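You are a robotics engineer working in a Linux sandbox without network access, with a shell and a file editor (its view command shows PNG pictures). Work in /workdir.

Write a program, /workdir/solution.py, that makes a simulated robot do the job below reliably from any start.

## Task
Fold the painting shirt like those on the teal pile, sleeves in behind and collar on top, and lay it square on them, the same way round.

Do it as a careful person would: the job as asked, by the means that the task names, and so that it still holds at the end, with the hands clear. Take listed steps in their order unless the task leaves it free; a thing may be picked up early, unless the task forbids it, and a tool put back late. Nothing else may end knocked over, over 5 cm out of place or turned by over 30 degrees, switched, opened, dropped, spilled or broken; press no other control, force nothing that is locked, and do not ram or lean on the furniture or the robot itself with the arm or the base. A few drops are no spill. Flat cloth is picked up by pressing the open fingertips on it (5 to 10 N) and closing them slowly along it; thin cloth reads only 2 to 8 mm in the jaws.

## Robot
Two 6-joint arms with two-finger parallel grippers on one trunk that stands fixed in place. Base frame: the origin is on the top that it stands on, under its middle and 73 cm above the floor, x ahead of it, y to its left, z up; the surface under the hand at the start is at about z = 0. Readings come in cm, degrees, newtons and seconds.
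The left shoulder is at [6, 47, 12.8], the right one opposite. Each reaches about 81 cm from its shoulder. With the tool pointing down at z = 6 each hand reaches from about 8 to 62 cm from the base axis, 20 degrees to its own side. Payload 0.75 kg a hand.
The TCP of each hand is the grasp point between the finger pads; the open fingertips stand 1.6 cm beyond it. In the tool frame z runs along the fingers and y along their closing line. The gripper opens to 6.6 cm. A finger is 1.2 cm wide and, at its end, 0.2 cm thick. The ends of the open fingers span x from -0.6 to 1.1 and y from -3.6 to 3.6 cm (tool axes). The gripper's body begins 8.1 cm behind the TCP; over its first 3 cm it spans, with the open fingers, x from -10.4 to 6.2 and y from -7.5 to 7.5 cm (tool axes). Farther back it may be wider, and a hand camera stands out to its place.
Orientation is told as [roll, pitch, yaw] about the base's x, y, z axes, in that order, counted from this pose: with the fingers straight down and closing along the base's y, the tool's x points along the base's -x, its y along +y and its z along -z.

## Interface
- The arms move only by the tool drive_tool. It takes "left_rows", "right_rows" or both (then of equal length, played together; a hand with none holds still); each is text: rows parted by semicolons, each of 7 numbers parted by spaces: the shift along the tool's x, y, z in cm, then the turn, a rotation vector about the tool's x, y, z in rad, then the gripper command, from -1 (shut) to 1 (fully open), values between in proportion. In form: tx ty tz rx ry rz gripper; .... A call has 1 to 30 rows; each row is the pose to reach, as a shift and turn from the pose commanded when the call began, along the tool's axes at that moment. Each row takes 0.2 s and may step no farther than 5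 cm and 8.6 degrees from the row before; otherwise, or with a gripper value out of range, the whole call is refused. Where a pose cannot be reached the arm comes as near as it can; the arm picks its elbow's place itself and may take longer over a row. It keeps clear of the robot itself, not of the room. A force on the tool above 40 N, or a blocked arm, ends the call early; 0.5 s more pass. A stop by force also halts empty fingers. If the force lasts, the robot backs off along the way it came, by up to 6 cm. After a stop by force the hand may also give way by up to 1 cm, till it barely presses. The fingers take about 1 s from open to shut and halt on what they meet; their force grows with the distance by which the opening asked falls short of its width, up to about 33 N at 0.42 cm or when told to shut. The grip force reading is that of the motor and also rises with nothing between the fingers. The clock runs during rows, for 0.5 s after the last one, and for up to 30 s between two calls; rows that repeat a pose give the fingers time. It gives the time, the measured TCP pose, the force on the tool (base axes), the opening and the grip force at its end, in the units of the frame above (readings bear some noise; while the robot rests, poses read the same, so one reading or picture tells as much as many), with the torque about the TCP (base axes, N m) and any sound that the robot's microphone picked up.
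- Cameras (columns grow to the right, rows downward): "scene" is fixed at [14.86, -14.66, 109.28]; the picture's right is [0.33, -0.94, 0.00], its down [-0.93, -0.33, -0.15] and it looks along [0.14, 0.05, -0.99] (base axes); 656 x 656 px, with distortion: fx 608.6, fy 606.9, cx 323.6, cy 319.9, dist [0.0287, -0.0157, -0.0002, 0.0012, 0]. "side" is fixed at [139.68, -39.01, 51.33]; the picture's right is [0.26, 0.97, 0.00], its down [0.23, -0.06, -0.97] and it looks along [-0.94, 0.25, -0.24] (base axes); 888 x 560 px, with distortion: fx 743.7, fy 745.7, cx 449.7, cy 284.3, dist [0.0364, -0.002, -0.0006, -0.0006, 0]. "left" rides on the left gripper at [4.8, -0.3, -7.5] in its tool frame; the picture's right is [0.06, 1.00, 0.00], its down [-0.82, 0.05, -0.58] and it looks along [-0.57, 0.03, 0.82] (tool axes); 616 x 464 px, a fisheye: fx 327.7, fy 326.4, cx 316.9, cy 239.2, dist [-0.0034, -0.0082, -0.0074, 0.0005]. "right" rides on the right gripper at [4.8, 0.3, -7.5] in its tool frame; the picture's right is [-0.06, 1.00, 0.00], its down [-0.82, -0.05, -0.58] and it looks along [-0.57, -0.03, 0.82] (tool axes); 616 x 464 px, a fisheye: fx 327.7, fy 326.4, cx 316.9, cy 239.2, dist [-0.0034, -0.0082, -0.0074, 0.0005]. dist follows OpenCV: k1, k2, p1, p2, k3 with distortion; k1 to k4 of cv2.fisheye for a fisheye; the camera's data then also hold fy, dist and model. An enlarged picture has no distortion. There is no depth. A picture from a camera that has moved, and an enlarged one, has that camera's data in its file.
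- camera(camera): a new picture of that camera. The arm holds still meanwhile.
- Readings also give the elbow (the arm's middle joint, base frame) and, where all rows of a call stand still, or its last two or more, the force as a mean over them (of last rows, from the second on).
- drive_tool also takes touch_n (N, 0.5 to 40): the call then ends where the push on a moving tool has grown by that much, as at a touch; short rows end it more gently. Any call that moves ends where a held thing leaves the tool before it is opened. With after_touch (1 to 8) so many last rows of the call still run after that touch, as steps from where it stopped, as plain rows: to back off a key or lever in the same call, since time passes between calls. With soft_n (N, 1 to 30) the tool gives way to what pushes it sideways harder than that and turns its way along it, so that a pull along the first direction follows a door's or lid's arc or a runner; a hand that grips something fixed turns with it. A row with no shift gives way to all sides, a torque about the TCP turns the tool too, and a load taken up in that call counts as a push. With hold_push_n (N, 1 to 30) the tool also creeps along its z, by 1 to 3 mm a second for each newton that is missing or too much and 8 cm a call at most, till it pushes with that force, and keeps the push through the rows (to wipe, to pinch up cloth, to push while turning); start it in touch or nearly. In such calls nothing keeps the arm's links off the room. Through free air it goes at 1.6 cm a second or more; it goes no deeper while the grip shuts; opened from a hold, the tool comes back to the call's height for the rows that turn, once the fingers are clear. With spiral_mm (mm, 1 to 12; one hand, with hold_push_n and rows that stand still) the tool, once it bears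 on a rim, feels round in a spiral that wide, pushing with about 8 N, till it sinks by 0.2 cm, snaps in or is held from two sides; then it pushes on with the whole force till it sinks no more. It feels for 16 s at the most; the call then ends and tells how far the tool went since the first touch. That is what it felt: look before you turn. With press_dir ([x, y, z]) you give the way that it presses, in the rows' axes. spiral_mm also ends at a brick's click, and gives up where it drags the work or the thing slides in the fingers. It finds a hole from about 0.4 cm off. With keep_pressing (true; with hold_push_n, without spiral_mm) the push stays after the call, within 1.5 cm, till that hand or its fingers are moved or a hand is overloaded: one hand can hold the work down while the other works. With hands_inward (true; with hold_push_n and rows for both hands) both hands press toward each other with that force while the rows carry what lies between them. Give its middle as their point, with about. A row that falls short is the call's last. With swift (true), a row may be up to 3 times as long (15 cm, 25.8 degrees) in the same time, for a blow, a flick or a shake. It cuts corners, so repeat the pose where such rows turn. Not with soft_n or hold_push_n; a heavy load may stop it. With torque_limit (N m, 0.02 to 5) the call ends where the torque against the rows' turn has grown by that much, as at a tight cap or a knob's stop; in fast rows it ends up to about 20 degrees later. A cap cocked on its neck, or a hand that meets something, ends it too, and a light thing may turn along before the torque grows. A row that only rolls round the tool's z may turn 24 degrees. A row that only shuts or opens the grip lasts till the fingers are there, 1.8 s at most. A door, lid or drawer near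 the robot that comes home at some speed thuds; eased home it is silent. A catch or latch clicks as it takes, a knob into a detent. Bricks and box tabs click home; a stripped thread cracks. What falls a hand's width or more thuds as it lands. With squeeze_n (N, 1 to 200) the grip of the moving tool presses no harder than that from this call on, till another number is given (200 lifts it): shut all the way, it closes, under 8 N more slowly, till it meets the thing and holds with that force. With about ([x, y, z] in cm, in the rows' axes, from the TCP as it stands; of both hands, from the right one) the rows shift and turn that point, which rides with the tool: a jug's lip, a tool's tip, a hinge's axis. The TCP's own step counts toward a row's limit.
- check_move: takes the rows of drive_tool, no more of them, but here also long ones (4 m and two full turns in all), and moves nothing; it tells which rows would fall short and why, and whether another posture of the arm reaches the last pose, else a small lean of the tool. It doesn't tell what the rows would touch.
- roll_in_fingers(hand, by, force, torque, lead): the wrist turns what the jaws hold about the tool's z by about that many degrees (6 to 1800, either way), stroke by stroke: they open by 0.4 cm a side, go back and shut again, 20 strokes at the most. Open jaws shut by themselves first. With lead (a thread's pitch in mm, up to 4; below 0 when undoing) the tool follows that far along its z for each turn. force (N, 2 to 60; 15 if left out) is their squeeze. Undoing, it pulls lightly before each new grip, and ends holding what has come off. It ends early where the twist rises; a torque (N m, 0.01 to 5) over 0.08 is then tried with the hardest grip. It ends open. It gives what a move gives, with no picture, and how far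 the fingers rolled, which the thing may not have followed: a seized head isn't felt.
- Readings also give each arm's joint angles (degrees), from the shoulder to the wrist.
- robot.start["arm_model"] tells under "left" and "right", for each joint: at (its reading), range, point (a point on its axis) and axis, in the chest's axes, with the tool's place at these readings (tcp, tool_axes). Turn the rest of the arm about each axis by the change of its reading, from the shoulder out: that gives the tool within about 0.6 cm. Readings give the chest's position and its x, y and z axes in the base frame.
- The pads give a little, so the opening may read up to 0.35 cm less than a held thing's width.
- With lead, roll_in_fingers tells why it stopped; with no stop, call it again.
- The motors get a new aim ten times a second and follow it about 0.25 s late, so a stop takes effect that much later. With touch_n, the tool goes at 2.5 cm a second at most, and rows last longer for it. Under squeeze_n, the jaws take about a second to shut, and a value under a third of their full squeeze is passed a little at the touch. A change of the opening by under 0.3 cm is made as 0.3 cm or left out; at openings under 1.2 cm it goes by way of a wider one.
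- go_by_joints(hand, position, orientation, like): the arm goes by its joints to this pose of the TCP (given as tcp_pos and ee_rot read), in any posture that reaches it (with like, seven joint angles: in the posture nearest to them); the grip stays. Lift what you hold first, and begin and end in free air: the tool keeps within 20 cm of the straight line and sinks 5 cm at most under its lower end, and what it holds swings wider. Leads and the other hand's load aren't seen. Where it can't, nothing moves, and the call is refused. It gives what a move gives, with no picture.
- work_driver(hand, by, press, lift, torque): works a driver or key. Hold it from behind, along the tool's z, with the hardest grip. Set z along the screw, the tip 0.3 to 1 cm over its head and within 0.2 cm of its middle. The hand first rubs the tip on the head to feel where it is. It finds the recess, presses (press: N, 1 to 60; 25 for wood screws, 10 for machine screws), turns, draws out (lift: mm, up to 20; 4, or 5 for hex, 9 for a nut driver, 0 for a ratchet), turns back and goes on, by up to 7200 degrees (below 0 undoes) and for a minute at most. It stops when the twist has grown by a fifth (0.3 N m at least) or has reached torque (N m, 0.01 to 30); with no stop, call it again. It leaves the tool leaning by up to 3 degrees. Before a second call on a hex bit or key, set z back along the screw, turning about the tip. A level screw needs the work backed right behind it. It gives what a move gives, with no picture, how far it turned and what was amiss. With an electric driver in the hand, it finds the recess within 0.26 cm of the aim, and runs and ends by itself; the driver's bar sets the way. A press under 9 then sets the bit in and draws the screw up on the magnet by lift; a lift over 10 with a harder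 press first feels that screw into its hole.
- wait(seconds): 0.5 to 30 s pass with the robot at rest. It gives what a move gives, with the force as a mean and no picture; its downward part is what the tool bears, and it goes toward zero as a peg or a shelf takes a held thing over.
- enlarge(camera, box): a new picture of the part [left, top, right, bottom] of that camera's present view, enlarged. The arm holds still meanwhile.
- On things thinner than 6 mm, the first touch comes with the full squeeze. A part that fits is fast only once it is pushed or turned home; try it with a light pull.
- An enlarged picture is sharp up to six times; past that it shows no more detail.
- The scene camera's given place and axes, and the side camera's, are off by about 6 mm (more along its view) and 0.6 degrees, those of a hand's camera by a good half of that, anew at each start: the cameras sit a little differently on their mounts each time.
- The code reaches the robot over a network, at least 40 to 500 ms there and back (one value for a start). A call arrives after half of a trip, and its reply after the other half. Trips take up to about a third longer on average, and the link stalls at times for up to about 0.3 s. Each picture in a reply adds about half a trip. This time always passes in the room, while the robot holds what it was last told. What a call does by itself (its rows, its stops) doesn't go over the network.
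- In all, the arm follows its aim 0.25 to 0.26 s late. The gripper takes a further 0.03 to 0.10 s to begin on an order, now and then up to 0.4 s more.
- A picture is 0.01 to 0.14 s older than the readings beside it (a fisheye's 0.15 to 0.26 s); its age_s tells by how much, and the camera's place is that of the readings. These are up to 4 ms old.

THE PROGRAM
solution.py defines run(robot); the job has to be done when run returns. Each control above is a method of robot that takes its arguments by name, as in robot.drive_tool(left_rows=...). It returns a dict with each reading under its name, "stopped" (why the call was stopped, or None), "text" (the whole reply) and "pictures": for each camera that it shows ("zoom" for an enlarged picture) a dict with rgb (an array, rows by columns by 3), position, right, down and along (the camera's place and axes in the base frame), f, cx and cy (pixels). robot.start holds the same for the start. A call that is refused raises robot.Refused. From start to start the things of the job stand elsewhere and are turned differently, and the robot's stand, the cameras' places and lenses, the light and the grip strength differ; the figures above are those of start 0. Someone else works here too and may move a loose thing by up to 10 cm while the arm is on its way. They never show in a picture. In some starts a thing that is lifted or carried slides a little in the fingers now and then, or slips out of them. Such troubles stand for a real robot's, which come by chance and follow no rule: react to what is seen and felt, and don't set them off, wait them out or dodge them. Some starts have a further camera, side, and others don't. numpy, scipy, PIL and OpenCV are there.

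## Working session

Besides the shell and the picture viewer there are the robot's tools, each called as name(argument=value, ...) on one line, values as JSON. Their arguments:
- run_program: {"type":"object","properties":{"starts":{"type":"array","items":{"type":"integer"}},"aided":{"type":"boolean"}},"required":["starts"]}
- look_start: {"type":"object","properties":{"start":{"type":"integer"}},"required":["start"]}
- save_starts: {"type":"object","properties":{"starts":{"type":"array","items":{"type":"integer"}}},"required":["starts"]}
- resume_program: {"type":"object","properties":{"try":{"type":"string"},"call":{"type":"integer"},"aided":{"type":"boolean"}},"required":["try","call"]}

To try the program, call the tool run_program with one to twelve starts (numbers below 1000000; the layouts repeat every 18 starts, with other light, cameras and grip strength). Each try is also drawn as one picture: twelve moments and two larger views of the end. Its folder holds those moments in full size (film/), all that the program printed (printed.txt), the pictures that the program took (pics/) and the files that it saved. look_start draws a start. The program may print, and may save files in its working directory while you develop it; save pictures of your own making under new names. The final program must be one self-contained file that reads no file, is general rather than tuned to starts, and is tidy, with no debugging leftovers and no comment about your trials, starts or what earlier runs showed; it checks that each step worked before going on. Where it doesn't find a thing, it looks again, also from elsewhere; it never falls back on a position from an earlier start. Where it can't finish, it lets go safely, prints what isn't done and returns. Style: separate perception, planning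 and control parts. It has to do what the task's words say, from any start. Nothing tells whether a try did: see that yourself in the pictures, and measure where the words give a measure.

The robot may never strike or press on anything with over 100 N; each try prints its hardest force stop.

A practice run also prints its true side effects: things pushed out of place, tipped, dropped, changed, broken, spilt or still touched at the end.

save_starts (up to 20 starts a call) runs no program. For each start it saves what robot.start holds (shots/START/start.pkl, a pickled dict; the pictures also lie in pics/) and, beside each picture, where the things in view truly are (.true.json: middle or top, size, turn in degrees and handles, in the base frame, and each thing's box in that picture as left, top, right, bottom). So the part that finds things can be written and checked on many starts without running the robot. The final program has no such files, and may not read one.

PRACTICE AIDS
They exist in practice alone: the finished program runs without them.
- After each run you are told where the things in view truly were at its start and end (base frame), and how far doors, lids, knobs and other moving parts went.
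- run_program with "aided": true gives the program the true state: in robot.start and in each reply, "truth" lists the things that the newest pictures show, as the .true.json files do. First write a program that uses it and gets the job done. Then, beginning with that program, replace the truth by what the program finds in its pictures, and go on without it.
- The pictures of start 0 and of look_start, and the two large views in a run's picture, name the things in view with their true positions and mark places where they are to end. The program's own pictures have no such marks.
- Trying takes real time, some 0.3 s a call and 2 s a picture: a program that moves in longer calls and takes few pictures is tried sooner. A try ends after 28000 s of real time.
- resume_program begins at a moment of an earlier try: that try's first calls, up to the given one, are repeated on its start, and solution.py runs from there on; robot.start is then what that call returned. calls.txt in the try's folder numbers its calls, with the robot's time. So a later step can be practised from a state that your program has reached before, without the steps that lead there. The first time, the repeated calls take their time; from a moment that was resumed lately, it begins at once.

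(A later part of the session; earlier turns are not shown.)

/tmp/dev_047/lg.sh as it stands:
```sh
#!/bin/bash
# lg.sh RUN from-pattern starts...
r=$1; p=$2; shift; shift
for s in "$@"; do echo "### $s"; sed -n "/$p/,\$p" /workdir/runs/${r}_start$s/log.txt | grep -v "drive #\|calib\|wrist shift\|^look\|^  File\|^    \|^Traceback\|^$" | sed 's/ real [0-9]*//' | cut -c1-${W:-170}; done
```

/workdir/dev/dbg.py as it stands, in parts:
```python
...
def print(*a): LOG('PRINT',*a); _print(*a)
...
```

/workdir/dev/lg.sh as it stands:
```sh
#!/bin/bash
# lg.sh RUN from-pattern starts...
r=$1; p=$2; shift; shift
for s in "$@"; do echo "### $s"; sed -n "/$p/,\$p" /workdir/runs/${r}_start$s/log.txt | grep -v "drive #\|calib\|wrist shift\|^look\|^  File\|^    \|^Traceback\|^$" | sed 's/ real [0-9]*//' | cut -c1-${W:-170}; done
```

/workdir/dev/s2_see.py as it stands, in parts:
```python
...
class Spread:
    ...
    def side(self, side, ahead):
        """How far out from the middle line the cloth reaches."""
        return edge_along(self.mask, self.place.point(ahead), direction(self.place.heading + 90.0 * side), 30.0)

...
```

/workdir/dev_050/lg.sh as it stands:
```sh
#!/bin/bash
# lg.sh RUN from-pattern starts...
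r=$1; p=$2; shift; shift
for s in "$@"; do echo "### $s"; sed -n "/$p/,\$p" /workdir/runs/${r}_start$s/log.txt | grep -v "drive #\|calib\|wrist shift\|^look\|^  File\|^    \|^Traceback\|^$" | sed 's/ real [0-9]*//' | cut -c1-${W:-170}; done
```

View /workdir/dev/m1.png

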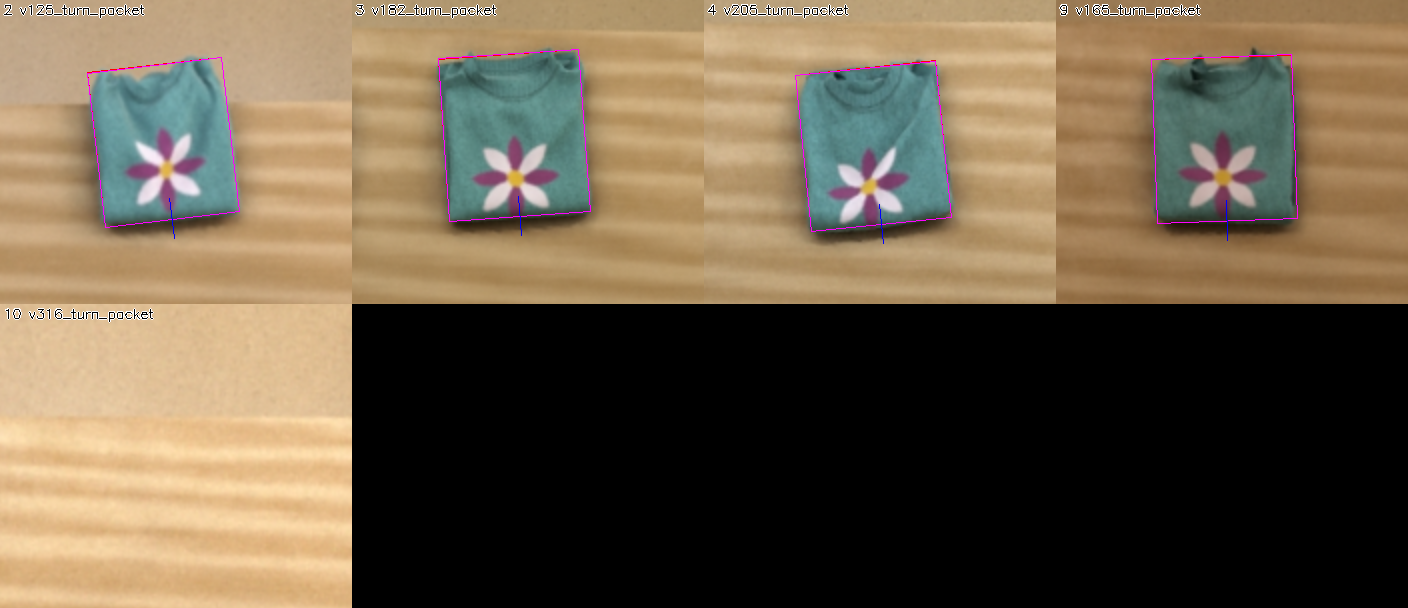

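View /workdir/dev/m2.png

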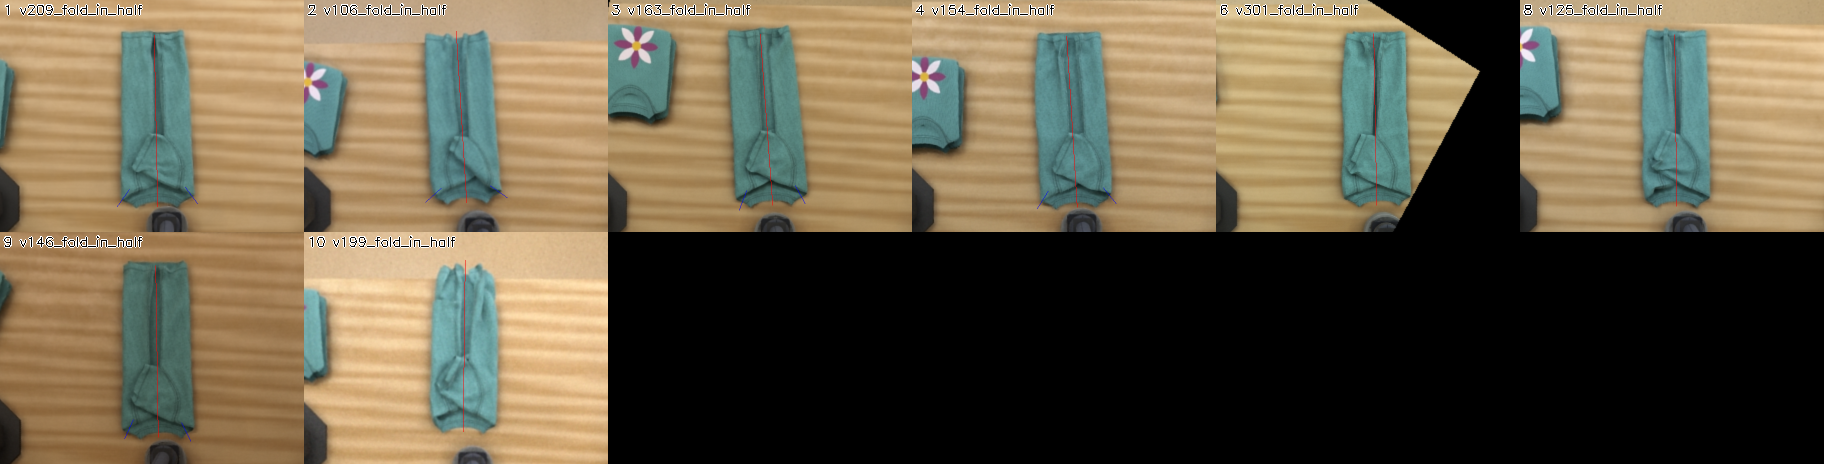

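View /workdir/runs/052_start3/film.png

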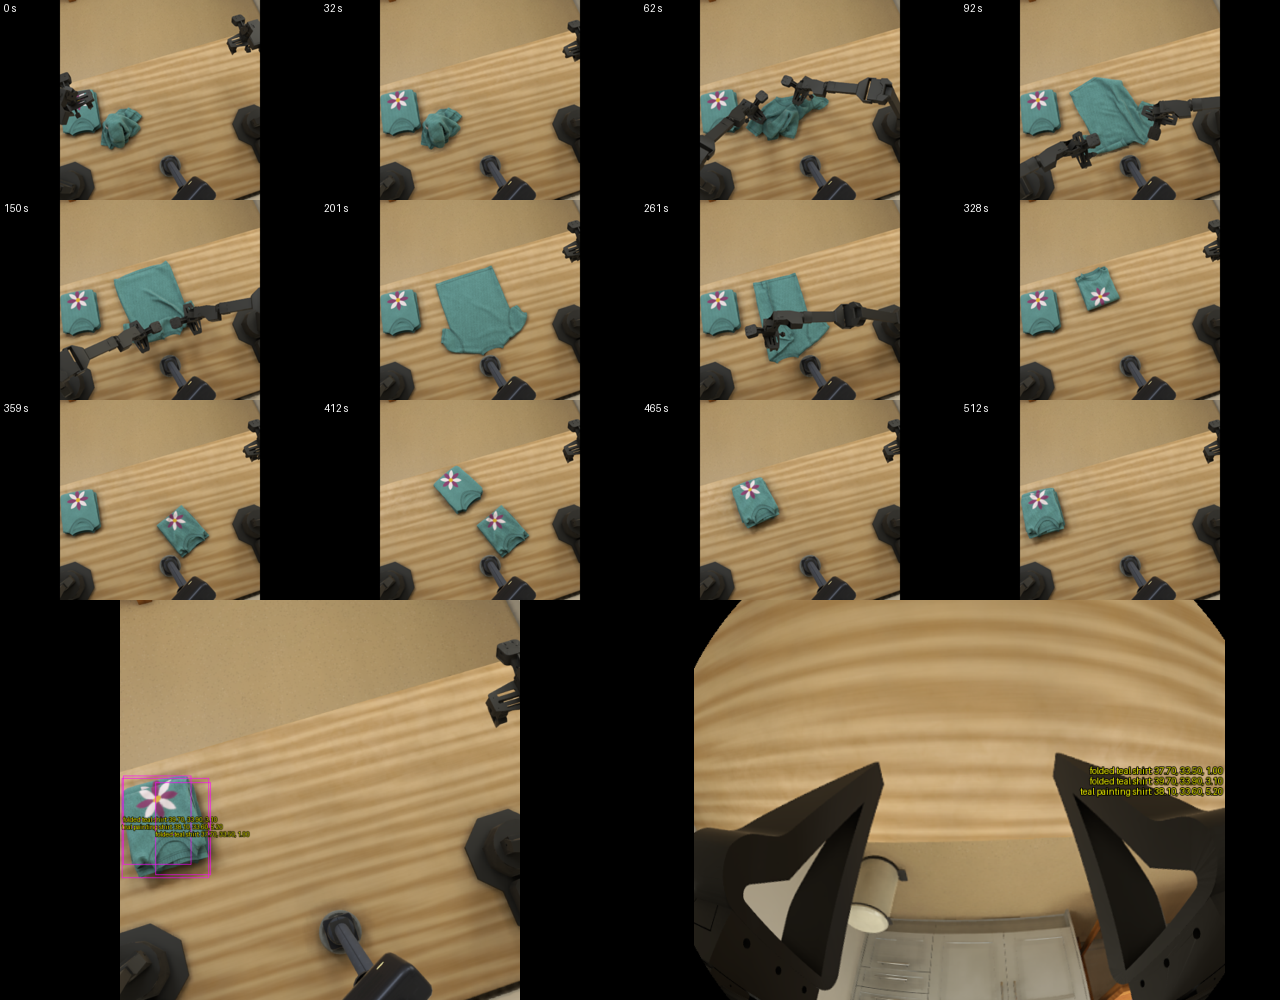

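```bash
cd /workdir && W=200 dev/lg.sh 052 turn_packet 2 3 4 9 | grep -v "^box\|shift" ; python3 - <<'E'
import cv2,glob,numpy as np
ims=[]
for s in (2,3):
    for n,(cx,cy) in (('laid',(40,1)),('final',(31,40) if s==2 else (38,34))):
        f=sorted(glob.glob(f'/workdir/runs/052_start{s}/v*{n}.png'))[-1]; im=cv2.imread(f); H,W=im.shape[:2]
        x0,x1,y0,y1=cx-20,cx+20,cy-20,cy+20
        ims.append(cv2.resize(im[int(H-(x1+8)*8):int(H-(x0+8)*8),int(W-(y1+50)*8):int(W-(y0+50)*8)],(440,440)))
sides=[]
for s in (2,3):
    for f in sorted(glob.glob(f'/workdir/runs/052_start{s}/pics/*side.png'))[-2:]:
        sides.append(cv2.resize(cv2.imread(f)[150:500,250:800],(440,280)))
cv2.imwrite('/workdir/dev/m1.png',np.vstack([np.hstack(ims),np.hstack(sides)]))
E
```

```text
### 2
== turn_packet #124 t218
PACKET [42.1,3.4,-173.4] [19.4,16.8] flower [3.4,-0.0] length 1.60 width 0.95 sticking out 0.21 hollow 0.49 off the middle 0.02 ridges 0.36 creased flower 0.78
  pinched r[35.1,2.5,0.2] want[35.0,2.6] lean[5.0,5.0] o0.41
== dock_pile #138 t248
PACKET [14.8,-14.3,26.8] [20.5,17.5] flower [4.7,-0.2] length 1.09 width 0.66 sticking out 0.33 hollow 0.32 off the middle 0.11 ridges 1.26 creased flower 0.78
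stack [30.5,41.4,-10.7] true ['[30.0,43.3,-15.0]', '[31.0,43.1,-12.0]']
pushes l20 w-90 s0 l43 t42 c-1.4 ->[38.4,0.3,30.8]
  table left 0.74 [31.8,54.6,11.3] [-4.0,-20.0]
stack [31.9,18.8,19.5] true ['[30.7,19.8,14.0]', '[32.0,20.1,18.0]']
pushes l20 w-90 s-2 l19 t11 c-0.3 ->[39.3,0.8,30.8]
  table left 0.77 [27.3,31.1,11.2] [7.0,-19.0]
stack [41.2,2.7,39.6] true ['[40.2,3.8,35.0]', '[41.2,3.8,38.0]']
pushes r20 w90 s0 l5 t-12 c3.1 ->[38.4,6.9,27.6] | l20 w-90 s-6 l6 t3 c0.4 ->[40.6,1.5,30.8]
  table right 0.52 [47.0,-9.5,11.6] [-13.0,15.0]
stack [40.0,5.0,26.2] true ['[38.9,5.9,24.0]', '[40.1,6.1,25.0]']
pushes l20 w-90 s-14 l9 t-3 c3.0 ->[41.5,-3.5,22.8]
  table left 0.54 [37.0,18.2,11.0] [9.0,-18.0]
stack [43.2,-2.3,28.7] true ['[42.0,-1.4,27.0]', '[43.2,-1.3,27.0]']
pushes r20 w90 s4 l5 t2 c-1.3 ->[40.6,1.5,30.8]
  table right 0.41 [50.6,-13.5,11.0] [-10.0,18.0]
stack [41.9,-0.2,27.5] true ['[40.7,0.5,26.0]', '[41.9,0.7,26.0]']
== lay_on_pile #191 t341
PACKET [14.8,-14.3,26.8] [20.5,17.4] flower [4.7,-0.2] length 1.10 width 0.66 sticking out 0.34 hollow 0.32 off the middle 0.12 ridges 1.34 creased flower 0.78
  pinched l[19.1,-5.5,1.2] want[18.9,-5.4] lean[-7.0,-1.0] o0.50
  pinched r[24.5,-16.6,0.8] want[24.4,-16.3] lean[-20.0,24.0] o0.57
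laid REL mid[-1.3,-1.1] hem[[-10.4,-4.3],[-11.4,-0.5]] cuffs[[-3.1,-3.0],[-1.1,-2.5]] neck[-11.6,-2.3] top8.1
== return_pile #214 t375
pushes r20 w90 s0 l23 t-28 c1.5 ->[36.9,20.8,-1.1] | l12 w90 s17 l21 t-5 c-2.7 ->[31.7,41.4,-5.7]
  table right 0.53 [46.7,-14.0,11.3] [-9.0,18.0]
pushes r28 w90 s0 l3 t-4 c1.5 ->[38.8,21.1,-5.7] | l20 w90 s0 l19 t0 c-0.0 ->[40.7,40.0,-5.7] | l12 w-180 s0 l10 t-5 c0.5 ->[30.5,41.4,-10.7]
  table right 0.7 [36.7,5.0,11.7] [1.0,28.0]
pushes l12 w90 s0 l21 t0 c-0.0 ->[40.7,39.6,-5.7] | l12 w-180 s-1 l10 t-5 c1.0 ->[30.5,41.4,-10.7]
  table left 0.15 [37.1,5.8,10.4] [1.0,12.0]
pushes l12 w-180 s-10 l10 t-8 c3.2 ->[30.5,40.2,-10.7]
  table left None [54.8,33.5,10.3] [-12.0,1.0]
pushes l20 w90 s13 l4 t-4 c-0.9 ->[31.7,41.4,-5.7]
  table left 0.57 [32.9,24.3,11.1] [1.0,20.0]
final REL mid[-2.2,-1.2] hem[[-11.4,-4.0],[-12.2,-0.4]] cuffs[[-3.9,-3.0],[-1.7,-2.4]] neck[-12.5,-1.9] top8.1
END #270
### 3
== turn_packet #181 t328
PACKET [42.9,3.6,-176.1] [20.4,17.6] flower [5.3,-0.2] length 1.14 width 0.60 sticking out 0.23 hollow 0.21 off the middle 0.08 ridges 0.25 creased flower 0.68
  pinched r[35.4,3.1,0.3] want[35.4,3.1] lean[5.0,6.0] o0.44
== dock_pile #195 t356
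PACKET [13.7,-11.3,20.3] [20.4,17.4] flower [6.3,-0.4] length 1.13 width 0.67 sticking out 0.20 hollow 0.14 off the middle 0.22 ridges 0.45 creased flower 0.74
stack [38.9,34.7,-5.9] true ['[38.3,35.2,-9.0]', '[39.3,34.9,-6.0]']
pushes l20 w-90 s-5 l37 t26 c0.1 ->[39.7,-1.7,20.3]
  table left 0.65 [40.4,47.9,11.1] [-2.0,-20.0]
stack [38.9,19.5,16.7] true ['[38.2,19.4,12.0]', '[39.5,19.7,17.0]']
pushes l20 w-90 s-14 l21 t4 c2.1 ->[40.6,-1.3,20.3]
  table left 0.54 [37.4,32.7,11.0] [6.0,-19.0]
stack [42.6,0.7,30.2] true ['[42.3,1.5,26.0]', '[43.3,0.8,30.0]']
pushes r28 w90 s13 l4 t-5 c-0.7 ->[39.9,3.8,25.3]
  table right 0.5 [49.7,-10.6,11.2] [-14.0,24.0]
stack [41.4,2.8,25.6] true ['[41.3,3.1,23.0]', '[42.1,3.0,25.0]']
== lay_on_pile #228 t412
PACKET [13.7,-11.3,20.2] [20.4,17.4] flower [6.3,-0.4] length 1.13 width 0.67 sticking out 0.21 hollow 0.15 off the middle 0.22 ridges 0.41 creased flower 0.74
  pinched l[18.7,-2.9,0.5] want[18.7,-2.9] lean[0.0,-21.0] o0.48
  pinched r[23.0,-14.3,0.5] want[23.0,-14.4] lean[-17.0,26.0] o0.68
laid REL mid[-1.5,-0.8] hem[[-12.2,-3.1],[-12.7,0.9]] cuffs[[-3.5,-5.8],[-3.9,4.5]] neck[-11.2,-2.7] top7.3
== return_pile #251 t445
pushes r20 w90 s0 l17 t-20 c1.5 ->[36.5,18.7,8.2] | l12 w90 s-5 l16 t-14 c2.0 ->[37.7,34.7,-5.9]
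  table right 0.39 [46.9,-9.8,11.2] [-10.0,18.0]
pushes r28 w90 s0 l3 t-4 c1.5 ->[38.2,19.5,2.6] | l12 w90 s0 l15 t-8 c0.9 ->[38.9,34.7,-5.9]
  table right 0.56 [38.3,3.2,11.4] [-3.0,28.0]
pushes l12 w90 s1 l16 t-5 c0.3 ->[38.9,34.7,-5.9]
  table left 0.27 [38.0,5.1,10.7] [0.0,12.0]
final REL mid[-1.6,-0.4] hem[[-12.4,-2.4],[-12.6,1.5]] cuffs[[-3.6,-5.3],[-3.9,4.9]] neck[-11.3,-2.0] top7.3
END #291
### 4
== turn_packet #204 t331
PACKET [41.6,2.7,-174.2] [19.7,17.5] flower [5.0,-1.1] length 1.47 width 0.61 sticking out 0.18 hollow 0.30 off the middle 0.57 ridges 0.25 creased flower 0.79
  pinched r[34.4,1.9,0.3] want[34.4,1.9] lean[5.0,3.0] o0.47
== dock_pile #218 t358
PACKET [14.4,-13.4,33.4] [20.2,18.0] flower [6.2,-1.1] length 1.22 width 0.39 sticking out 0.14 hollow 0.31 off the middle 0.55 ridges 0.60 creased flower 0.78
stack [31.2,37.8,-1.0] true ['[30.0,38.3,-5.0]', '[31.0,38.4,-2.0]']
pushes l20 w-90 s-4 l37 t34 c-0.4 ->[38.2,2.3,33.4]
  table left 0.98 [31.2,51.3,11.7] [-0.0,-20.0]
PRINT Pushing anew: stopped in row 22 (left hand): the force on the tool passed its limit at 40 N (the readings are from after the stop); the commanded pose is now the measured one
== let_go #228 t375
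stack [32.6,22.8,17.1] true ['[31.1,23.0,12.0]', '[32.4,23.2,16.0]']
pushes l20 w-90 s-10 l21 t16 c0.7 ->[38.2,2.3,33.4]
  table left 1.02 [29.2,35.8,11.5] [6.0,-19.0]
stack [39.6,3.5,39.2] true ['[38.1,4.1,33.0]', '[39.2,3.6,38.0]']
== lay_on_pile #242 t399
PACKET [14.4,-13.4,33.4] [20.2,18.0] flower [6.2,-1.1] length 1.22 width 0.39 sticking out 0.14 hollow 0.31 off the middle 0.55 ridges 0.58 creased flower 0.79
Refused: it found no way there; nothing moved
The above exception was the direct cause of the following exception:
<run_path>.Setback: it found no way there; nothing moved
PRINT EXC Setback('it found no way there; nothing moved')
END #244
### 9
== turn_packet #164 t307
PACKET [42.5,2.8,-178.1] [20.5,17.5] flower [4.6,-0.4] length 1.09 width 0.64 sticking out 0.36 hollow 0.27 off the middle 0.18 ridges 0.14 creased flower 0.71
  pinched r[34.8,2.6,0.1] want[34.8,2.6] lean[5.0,4.0] o0.65
== dock_pile #178 t338
PACKET [15.3,-12.9,37.2] [20.7,17.5] flower [5.8,-0.4] length 1.00 width 0.63 sticking out 0.33 hollow 0.28 off the middle 0.22 ridges 0.69 creased flower 0.71
stack [39.2,50.3,-22.7] true ['[38.0,50.5,-27.0]', '[38.9,50.9,-24.0]']
pushes l20 w-90 s-5 l50 t56 c-0.5 ->[38.8,2.0,33.2]
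  table left 0.39 [43.8,62.7,10.9] [-8.0,-18.0]
stack [33.1,21.7,9.5] true ['[31.6,21.7,8.0]', '[32.7,22.2,8.0]']
pushes l20 w-90 s-5 l21 t24 c-0.7 ->[38.8,2.0,33.2]
  table left 0.51 [30.3,34.7,10.9] [3.0,-20.0]
stack [39.1,3.0,31.9] true ['[38.0,3.3,31.0]', '[38.7,3.2,31.0]']
== lay_on_pile #202 t385
PACKET [15.3,-12.9,37.2] [20.7,17.5] flower [5.8,-0.5] length 0.98 width 0.63 sticking out 0.31 hollow 0.28 off the middle 0.23 ridges 0.68 creased flower 0.71
Refused: it found no way there; nothing moved
The above exception was the direct cause of the following exception:
<run_path>.Setback: it found no way there; nothing moved
PRINT EXC Setback('it found no way there; nothing moved')
END #204
```

View /workdir/dev/m1.png

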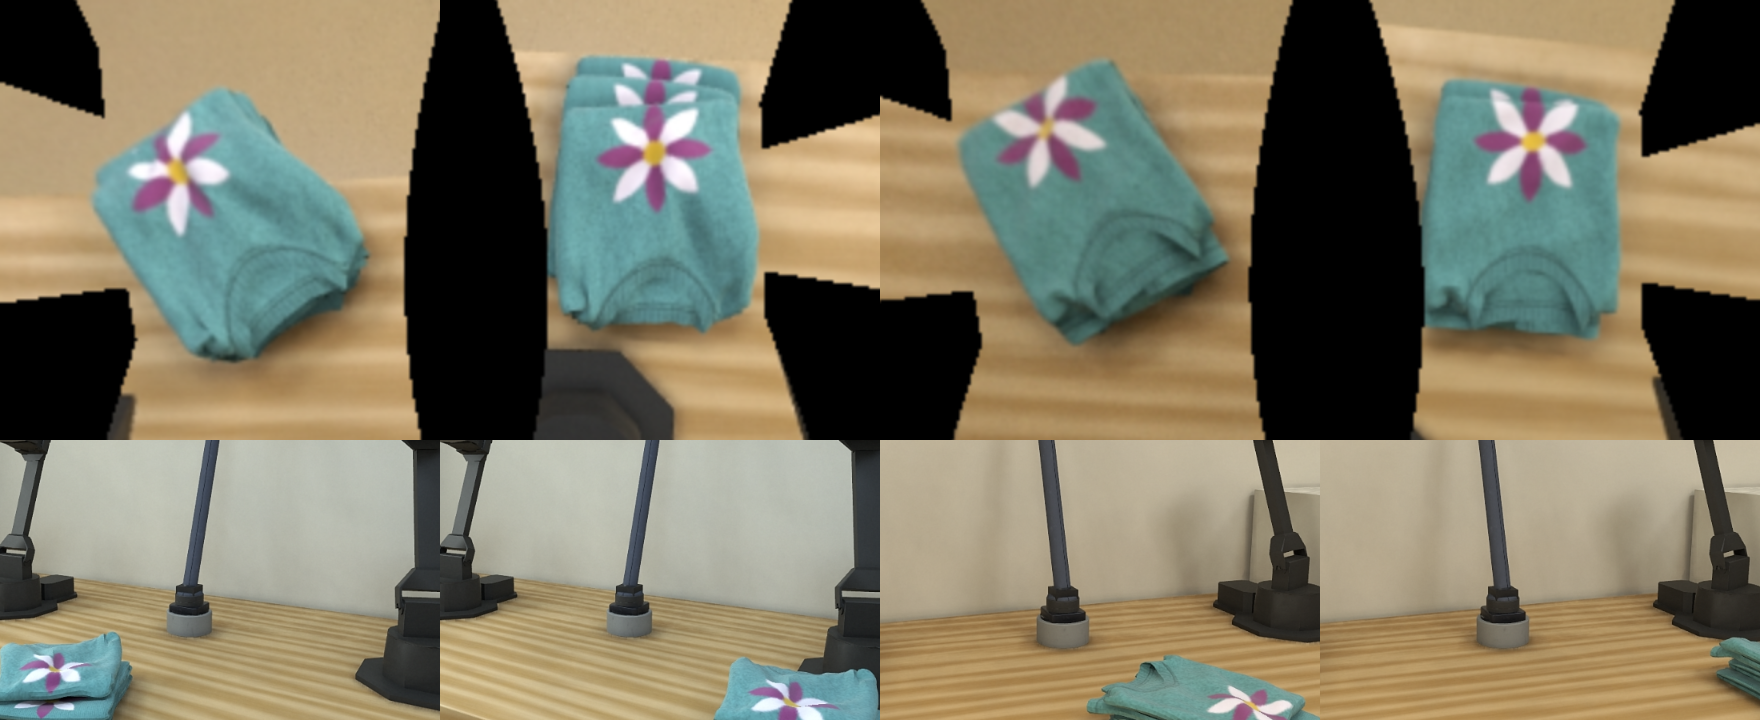

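```bash
cd /workdir && ONLY=11,10 B=0,56,-30,28 C=7 S=0.56 python3 dev/b.py 052 lay_out 99 && cp dev/m1.png dev/m2.png && ONLY=7,0 B=0,58,-30,28 C=7 S=0.56 python3 dev/b.py 052 lay_out 99
```

```text
(no output)
```

View /workdir/dev/m2.png

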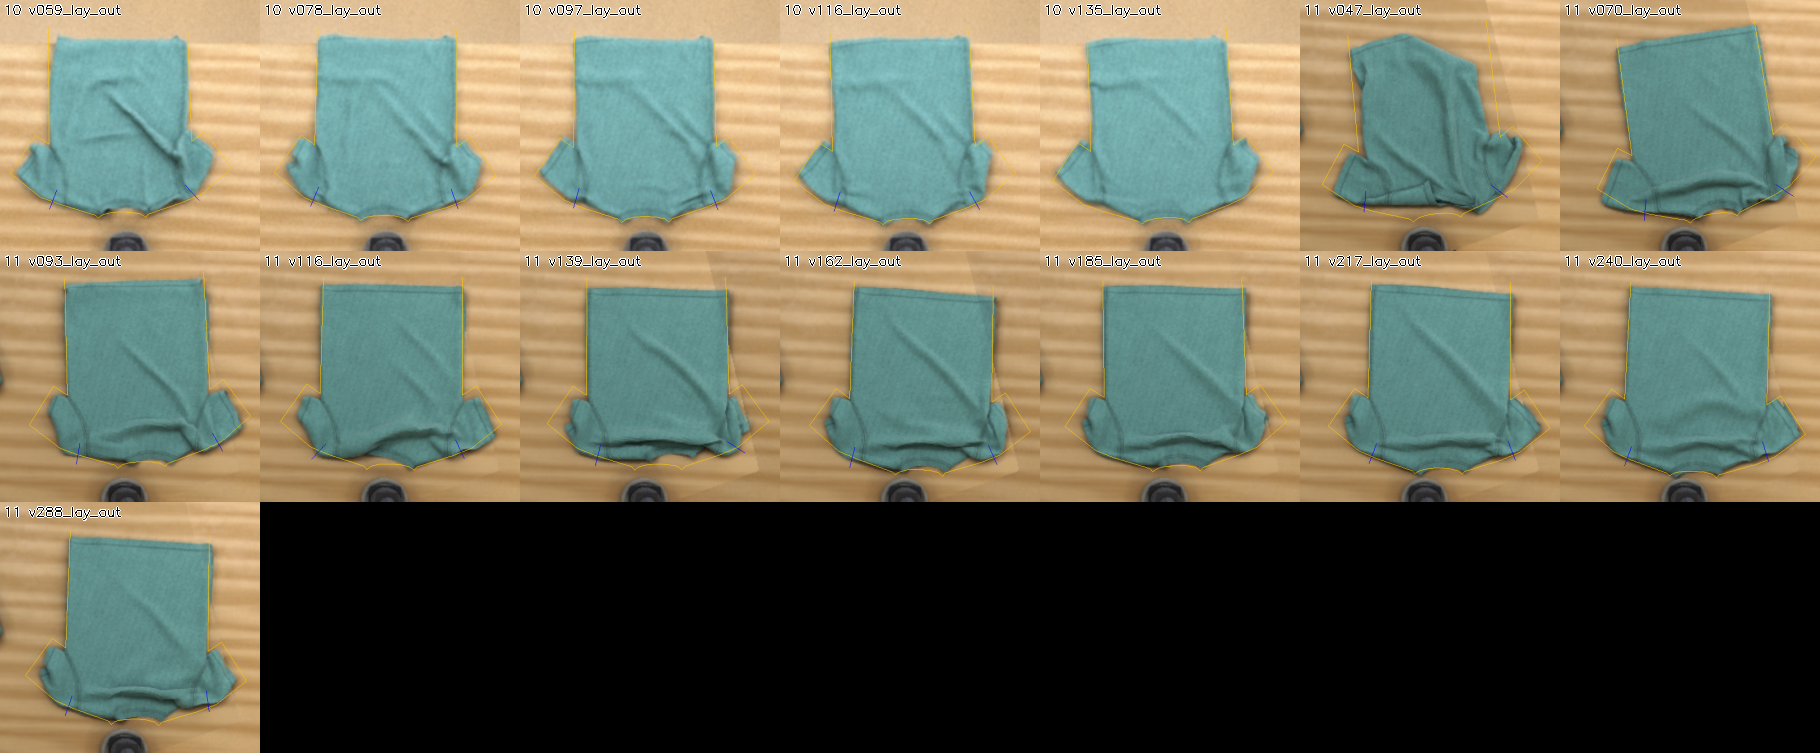

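View /workdir/dev/m1.png

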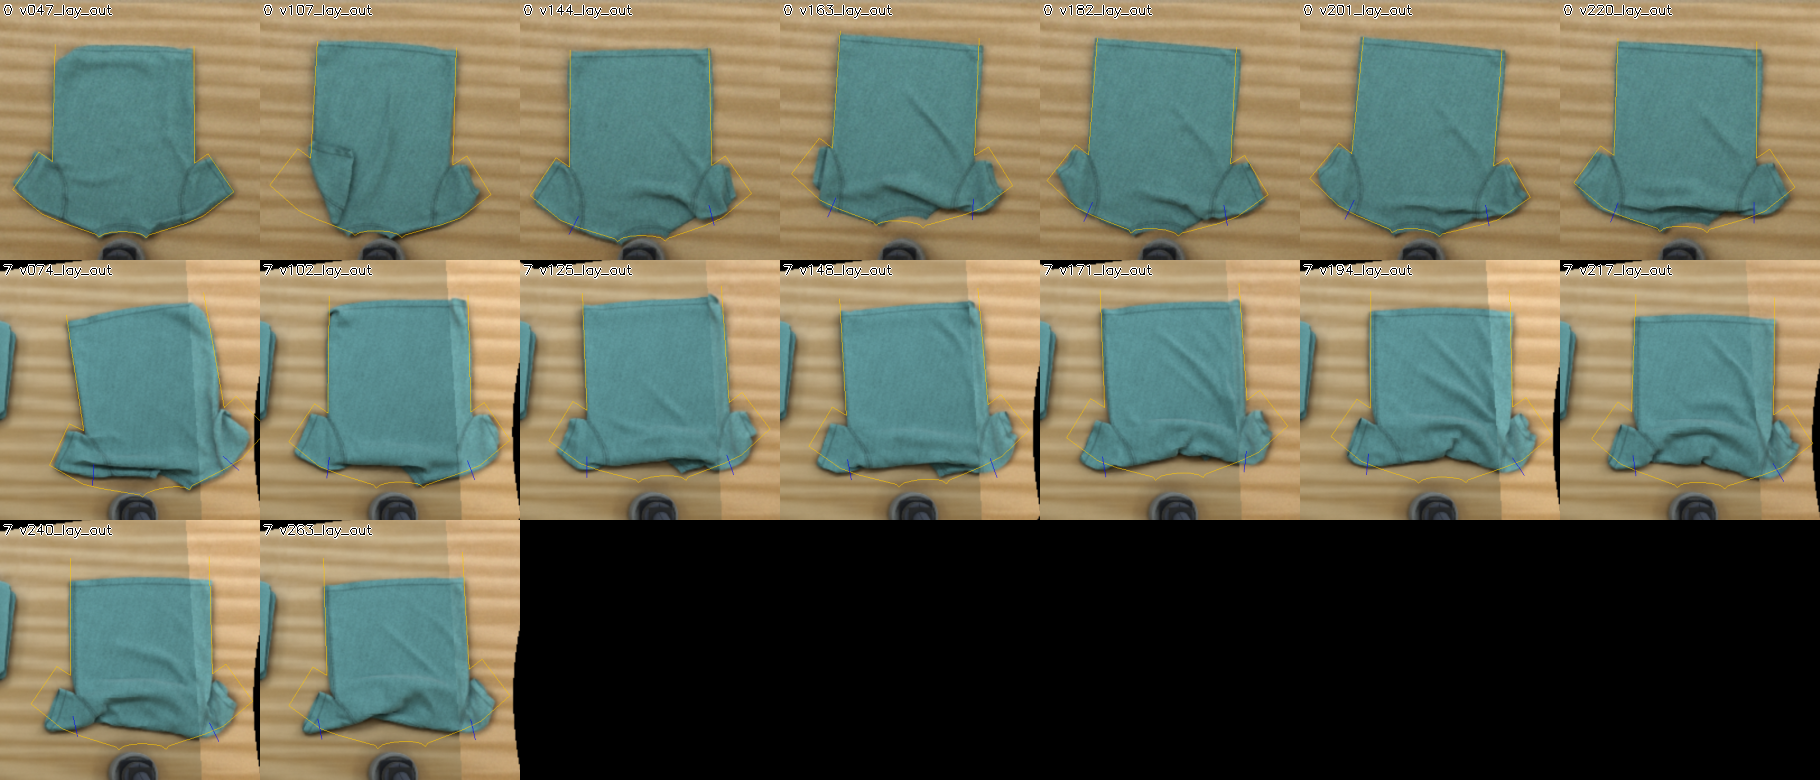

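```bash
cd /workdir && ONLY=1,2,3,4,5,6,8,9 B=0,56,-30,28 C=8 S=0.5 python3 dev/b.py 052 lay_out 99; python3 - <<'E'
import cv2; im=cv2.imread('/workdir/dev/m1.png'); print(im.shape)
E
ONLY=0,1,5,6,8,10 B=0,56,-30,28 C=8 S=0.5; cp dev/m1.png dev/m2.png; ONLY=0,1,6,8,10 B=0,56,-30,28 C=8 S=0.5 python3 dev/b.py 052 brush 99
```

```text
(896, 1856, 3)
```

View /workdir/dev/m2.png

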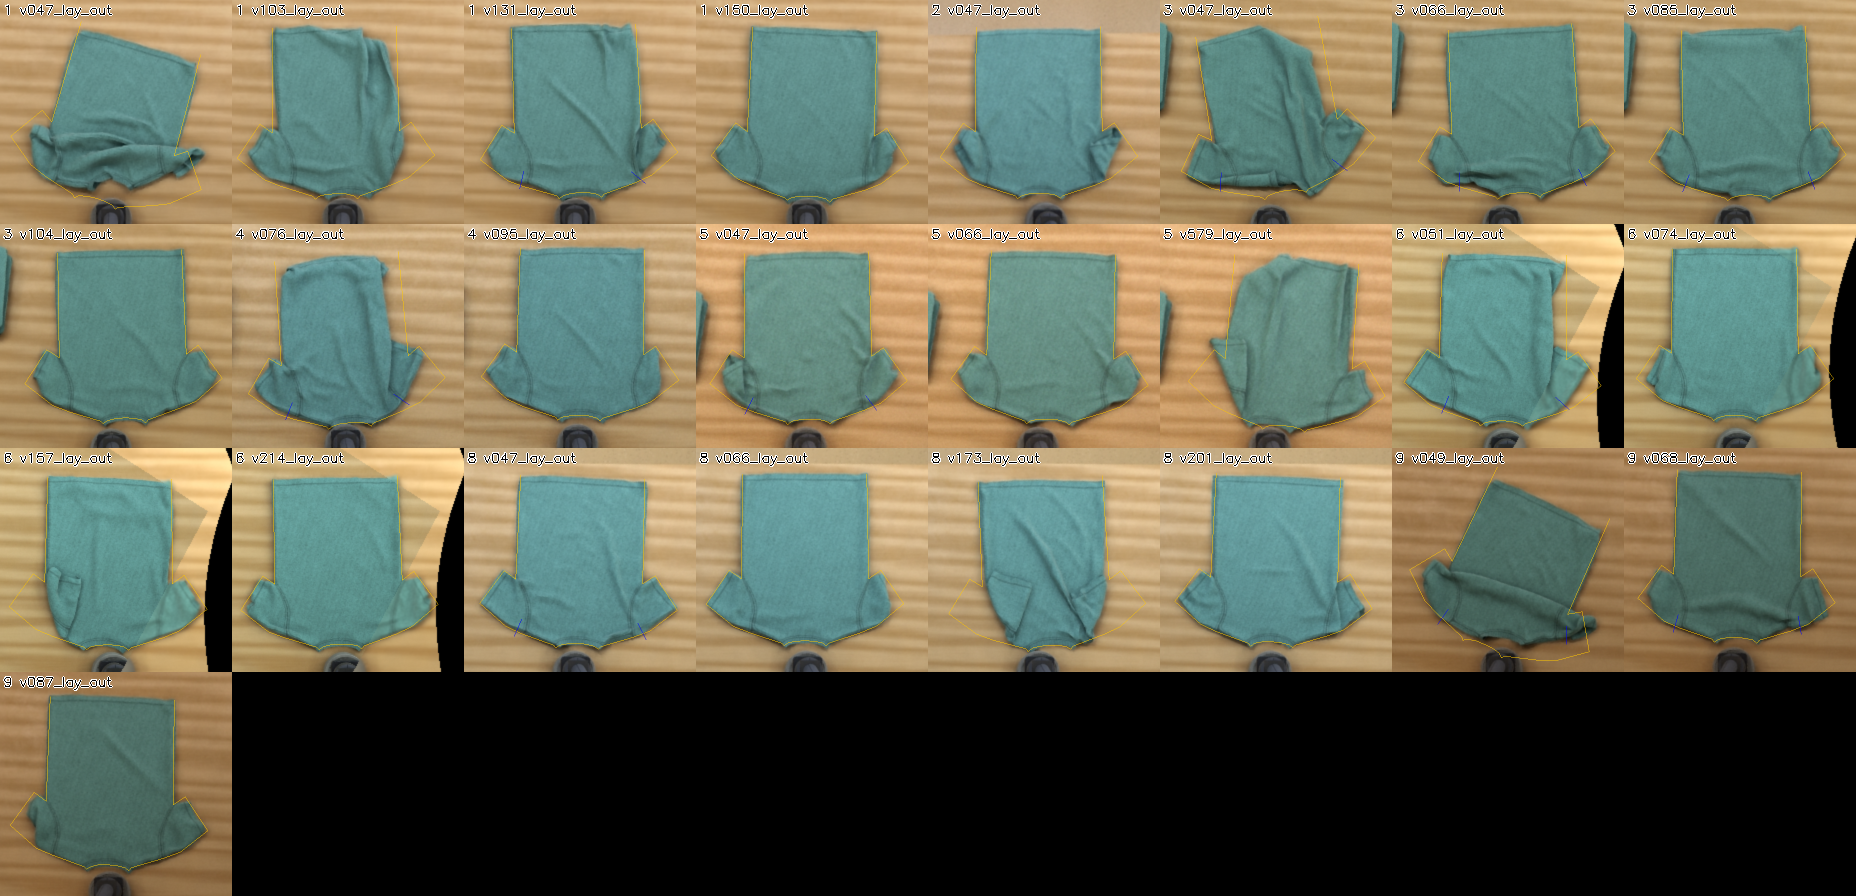

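View /workdir/dev/m1.png

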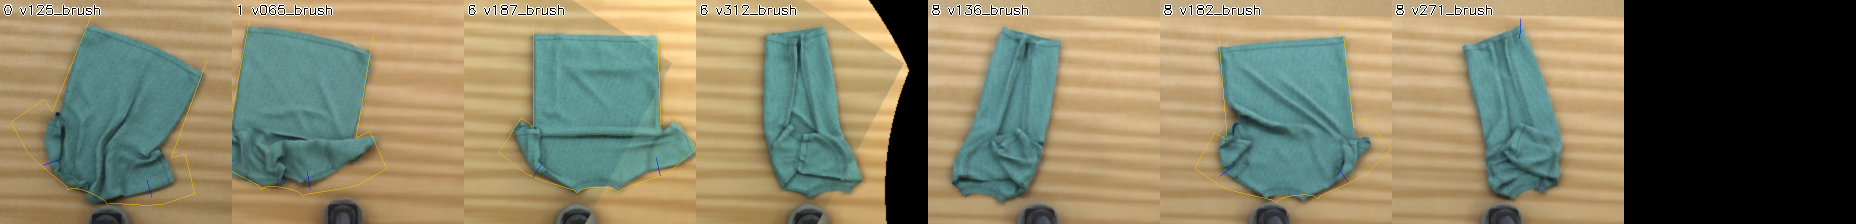

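```bash
cd /workdir && for s in 3 9 4 1; do echo "### $s"; awk '/== fold_in_half/{p=1} /== dock_pile|== spread_out/{p=0} p' runs/052_start$s/log.txt | grep -v "^box\|shift\|^PACKET" | cut -c1-210 | head -${N:-34} | grep -v " 8.0 \| n2 \| n3 " ; done
```

```text
### 3
== fold_in_half #160 t290 real 1684
look #163 area 732 true mid[28.2,2.2,0.7] corners[[50.3,5.3,1.8],[50.1,1.0,1.8],[15.6,6.5,1.6],[18.0,-3.7,0.8]] neck[8.4,1.0,0.2] top2.8 open0.5
STRIP [6.6,0.7,4.2] width 0.86 bulge 0.33 dent 0.20 length 0.37 [9.0,8.9,8.5,8.5,8.6,8.2,8.0] [9.0,8.8,8.8,8.5,8.4,8.3,7.8]
    drive #166 t301.4 n4  l tip[7.7,8.3,4.3] err[-0.1,0.1,-0.2] F[1.0,-1.0,3.0] o6.60 r tip[9.2,-6.4,4.4] err[0.0,-0.2,-0.0] F[2.0,2.0,4.0] o6.60 
  pinched l[10.3,7.0,0.9] want[10.2,7.2] lean[-15.0,-40.0] o0.48
  pinched r[11.5,-4.7,0.9] want[11.5,-4.9] lean[-15.0,27.0] o0.51
    drive #175 t315.3 n22  l tip[50.3,10.1,2.1] err[-0.3,-0.2,-0.2] F[-8.0,5.0,2.0] o0.24 r tip[50.8,-1.9,1.9] err[-0.3,0.2,-0.4] F[-10.0,-8.0,1.0] o0.27 
    drive #176 t316.1 n1  l tip[50.6,10.2,2.0] err[-0.3,-0.2,-0.3] F[-8.0,5.0,1.0] o0.24 r tip[51.1,-1.8,1.9] err[-0.2,0.4,-0.4] F[-12.0,-8.0,0.0] o0.27 
    drive #178 t324.0 n6  l tip[53.6,11.3,10.3] err[0.1,-0.2,0.0] F[-0.0,1.0,-5.0] o2.24 r tip[54.3,-2.8,10.1] err[0.1,0.2,-0.2] F[3.0,2.0,-3.0] o2.18 
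look #181 area 351 true mid[43.2,3.4,1.3] corners[[53.0,5.6,1.1],[53.3,1.9,1.2],[44.6,8.1,0.9],[45.2,-1.9,1.5]] neck[53.0,4.4,1.2] top3.9 open0.25
== turn_packet #181 t328 real 1909
look #182 area 351 true mid[43.2,3.4,1.3] corners[[53.0,5.6,1.1],[53.3,1.9,1.2],[44.6,8.1,0.9],[45.2,-1.9,1.5]] neck[53.0,4.4,1.2] top3.9 open0.25
    drive #184 t332.8 n4  r tip[32.9,2.7,4.4] err[0.0,-0.1,-0.1] F[2.0,2.0,3.0] o6.60 
  pinched r[35.4,3.1,0.3] want[35.4,3.1] lean[5.0,6.0] o0.44
    drive #190 t344.8 n30  r tip[3.3,-28.2,1.4] err[-0.1,0.2,-0.4] F[1.0,7.0,-3.0] o0.31 
    drive #191 t351.4 n30  r tip[24.2,-12.1,1.3] err[0.2,0.1,-0.5] F[-4.0,-8.0,1.0] o0.31 
    drive #192 t352.8 n4  r tip[21.7,-8.2,1.3] err[0.3,0.1,-0.5] F[-3.0,-8.0,-1.0] o0.31 
    drive #193 t353.6 n1  r tip[21.5,-8.2,1.3] err[0.3,0.2,-0.5] F[3.0,5.0,2.0] o0.31 
    drive #195 t356.5 n6  r tip[23.4,-6.2,10.5] err[0.0,0.2,-0.3] F[-1.0,-1.0,-5.0] o2.99 
### 9
== fold_in_half #143 t272 real 1448
look #146 area 725 true mid[26.5,2.6,0.7] corners[[48.6,3.6,1.4],[48.3,1.0,1.7],[14.5,8.2,2.2],[15.2,-2.6,1.2]] neck[7.2,1.6,0.2] top2.3 open0.49
STRIP [6.5,2.4,0.8] width 0.86 bulge 0.28 dent 0.20 length 0.23 [8.9,8.8,8.5,8.4,8.6,8.3,7.9] [9.0,8.9,8.5,8.5,8.4,8.5,8.1]
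    drive #149 t283.7 n4  l tip[8.5,9.8,4.4] err[-0.0,0.2,-0.1] F[-1.0,-0.0,4.0] o6.61 r tip[7.9,-5.0,4.3] err[0.0,-0.3,-0.2] F[0.0,0.0,3.0] o6.61 
  pinched l[11.1,8.3,1.2] want[10.9,8.5] lean[-13.0,-28.0] o0.53
  pinched r[10.2,-3.4,0.7] want[10.2,-3.6] lean[-17.0,35.0] o0.38
    drive #158 t298.4 n22  l tip[50.5,9.1,2.1] err[-0.1,-0.1,-0.2] F[-8.0,6.0,2.0] o0.27 r tip[51.6,-3.0,1.8] err[-0.3,0.0,-0.5] F[-10.0,-8.0,2.0] o0.15 
    drive #159 t299.4 n1  l tip[50.6,9.1,2.1] err[-0.1,-0.2,-0.2] F[-8.0,5.0,3.0] o0.27 r tip[51.9,-2.9,1.8] err[-0.1,0.2,-0.5] F[-10.0,-8.0,0.0] o0.15 
    drive #161 t303.1 n6  l tip[53.6,10.0,10.1] err[0.2,-0.3,-0.2] F[1.0,-2.0,-4.0] o2.24 r tip[54.8,-3.9,10.1] err[-0.1,0.1,-0.1] F[3.0,3.0,-5.0] o2.17 
look #164 area 347 true mid[41.7,2.9,1.3] corners[[51.1,3.7,1.2],[51.1,1.1,1.1],[40.4,4.9,1.3],[45.0,-1.8,1.3]] neck[50.3,3.4,1.5] top4.1 open0.25
== turn_packet #164 t307 real 1641
look #165 area 347 true mid[41.7,2.9,1.3] corners[[51.1,3.7,1.2],[51.1,1.1,1.1],[40.4,4.9,1.3],[45.0,-1.8,1.3]] neck[50.3,3.4,1.5] top4.1 open0.25
    drive #167 t312.7 n4  r tip[32.2,2.2,4.4] err[-0.1,-0.3,-0.1] F[0.0,2.0,2.0] o6.61 
  pinched r[34.8,2.6,0.1] want[34.8,2.6] lean[5.0,4.0] o0.65
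    drive #173 t325.4 n30  r tip[2.6,-27.4,1.5] err[0.1,0.3,-0.3] F[1.0,4.0,-5.0] o0.42 
    drive #174 t332.2 n30  r tip[24.6,-13.2,1.5] err[0.2,0.1,-0.3] F[-4.0,-7.0,-0.0] o0.38 
    drive #175 t333.9 n5  r tip[21.6,-8.0,1.4] err[0.1,0.2,-0.4] F[-3.0,-7.0,1.0] o0.38 
    drive #176 t334.8 n1  r tip[21.5,-8.0,1.4] err[0.1,0.4,-0.4] F[2.0,4.0,0.0] o0.38 
    drive #178 t337.9 n6  r tip[23.6,-6.1,10.6] err[-0.0,0.3,-0.2] F[-1.0,1.0,-5.0] o3.00 
### 4
== fold_in_half #151 t257 real 1463
look #154 area 735 true mid[26.2,1.8,0.7] corners[[47.9,3.5,2.1],[47.9,0.5,2.1],[14.1,6.4,1.4],[15.3,-4.1,1.3]] neck[6.7,1.1,0.2] top2.9 open0.5
STRIP [6.0,0.6,3.4] width 0.64 bulge 0.19 dent 0.35 length 0.23 [9.0,8.9,8.6,9.0,8.8,8.2,7.6] [8.8,9.1,8.7,8.8,8.6,8.5,8.4]
    drive #157 t268.2 n4  l tip[7.9,9.3,4.4] err[-0.0,0.2,-0.1] F[1.0,-1.0,3.0] o6.55 r tip[9.0,-7.6,4.5] err[0.1,-0.1,-0.0] F[1.0,2.0,3.0] o6.59 
  pinched l[10.3,7.5,0.6] want[10.1,7.8] lean[-16.0,-24.0] o0.20
  pinched r[11.0,-5.6,0.6] want[10.9,-5.9] lean[-17.0,20.0] o0.55
  pinched l[10.2,7.4,0.6] want[10.1,7.8] lean[-10.0,-28.0] o0.20
  pinched l[10.3,7.8,1.0] want[10.1,7.8] lean[-21.0,-21.0] o0.00
== let_go #176 t289 real 1675
    drive #178 t291.8 n4  l tip[9.0,8.7,10.0] err[0.1,-0.2,0.0] F[1.0,0.0,-5.0] o4.06 r tip[10.8,-5.6,9.2] err[-0.0,0.1,-0.5] F[-1.0,-0.0,-5.0] o3.98 
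== fold_in_half #178 t292 real 1692
look #181 area 722 true mid[26.2,2.1,0.7] corners[[47.8,3.5,2.0],[47.8,0.5,2.1],[14.5,6.8,1.4],[15.6,-3.8,1.4]] neck[6.9,1.5,0.2] top2.7 open0.5
STRIP [6.5,1.1,2.6] width 0.66 bulge 0.15 dent 0.34 length 0.03 [8.7,8.8,8.7,9.0,8.7,8.4,7.6] [8.5,9.0,8.7,8.8,8.8,8.3,8.3]
    drive #184 t303.1 n4  l tip[8.5,9.7,4.3] err[0.1,0.2,-0.2] F[1.0,-1.0,3.0] o6.59 r tip[10.7,-6.9,4.4] err[0.1,-0.1,-0.1] F[2.0,1.0,5.0] o6.55 
### 1
== fold_in_half #206 t378 real 2061
look #209 area 725 true mid[25.6,2.5,0.7] corners[[47.6,3.6,1.5],[47.2,1.8,1.9],[13.8,8.0,1.8],[14.4,-3.1,1.0]] neck[6.2,2.5,0.2] top2.6 open0.48
STRIP [6.1,2.4,1.2] width 0.86 bulge 0.33 dent 0.30 length 0.23 [9.1,9.0,8.4,8.5,8.4,8.3,8.1] [9.1,9.0,8.6,8.5,8.6,8.2,7.3]
    drive #212 t389.2 n4  l tip[8.3,11.4,4.4] err[0.1,0.3,-0.1] F[0.0,-1.0,4.0] o6.60 r tip[9.0,-6.2,4.5] err[0.0,-0.2,0.0] F[0.0,2.0,4.0] o6.60 
  pinched l[10.3,8.9,1.3] want[10.4,9.6] lean[-15.0,-21.0] o0.00
  pinched r[11.2,-4.2,0.7] want[11.1,-4.4] lean[-16.0,21.0] o0.48
PRINT Folding anew: stopped in row 2 (left hand): the force on the tool passed its limit at 47 N (the readings are from after the stop); the commanded pose is now the measured one
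== let_go #223 t400 real 2146
    drive #225 t403.7 n4  l tip[8.4,10.7,10.8] err[0.2,-0.4,0.6] F[0.0,-1.0,-6.0] o3.99 r tip[10.9,-4.2,10.9] err[-0.2,0.1,1.1] F[0.0,1.0,-6.0] o3.99 
```

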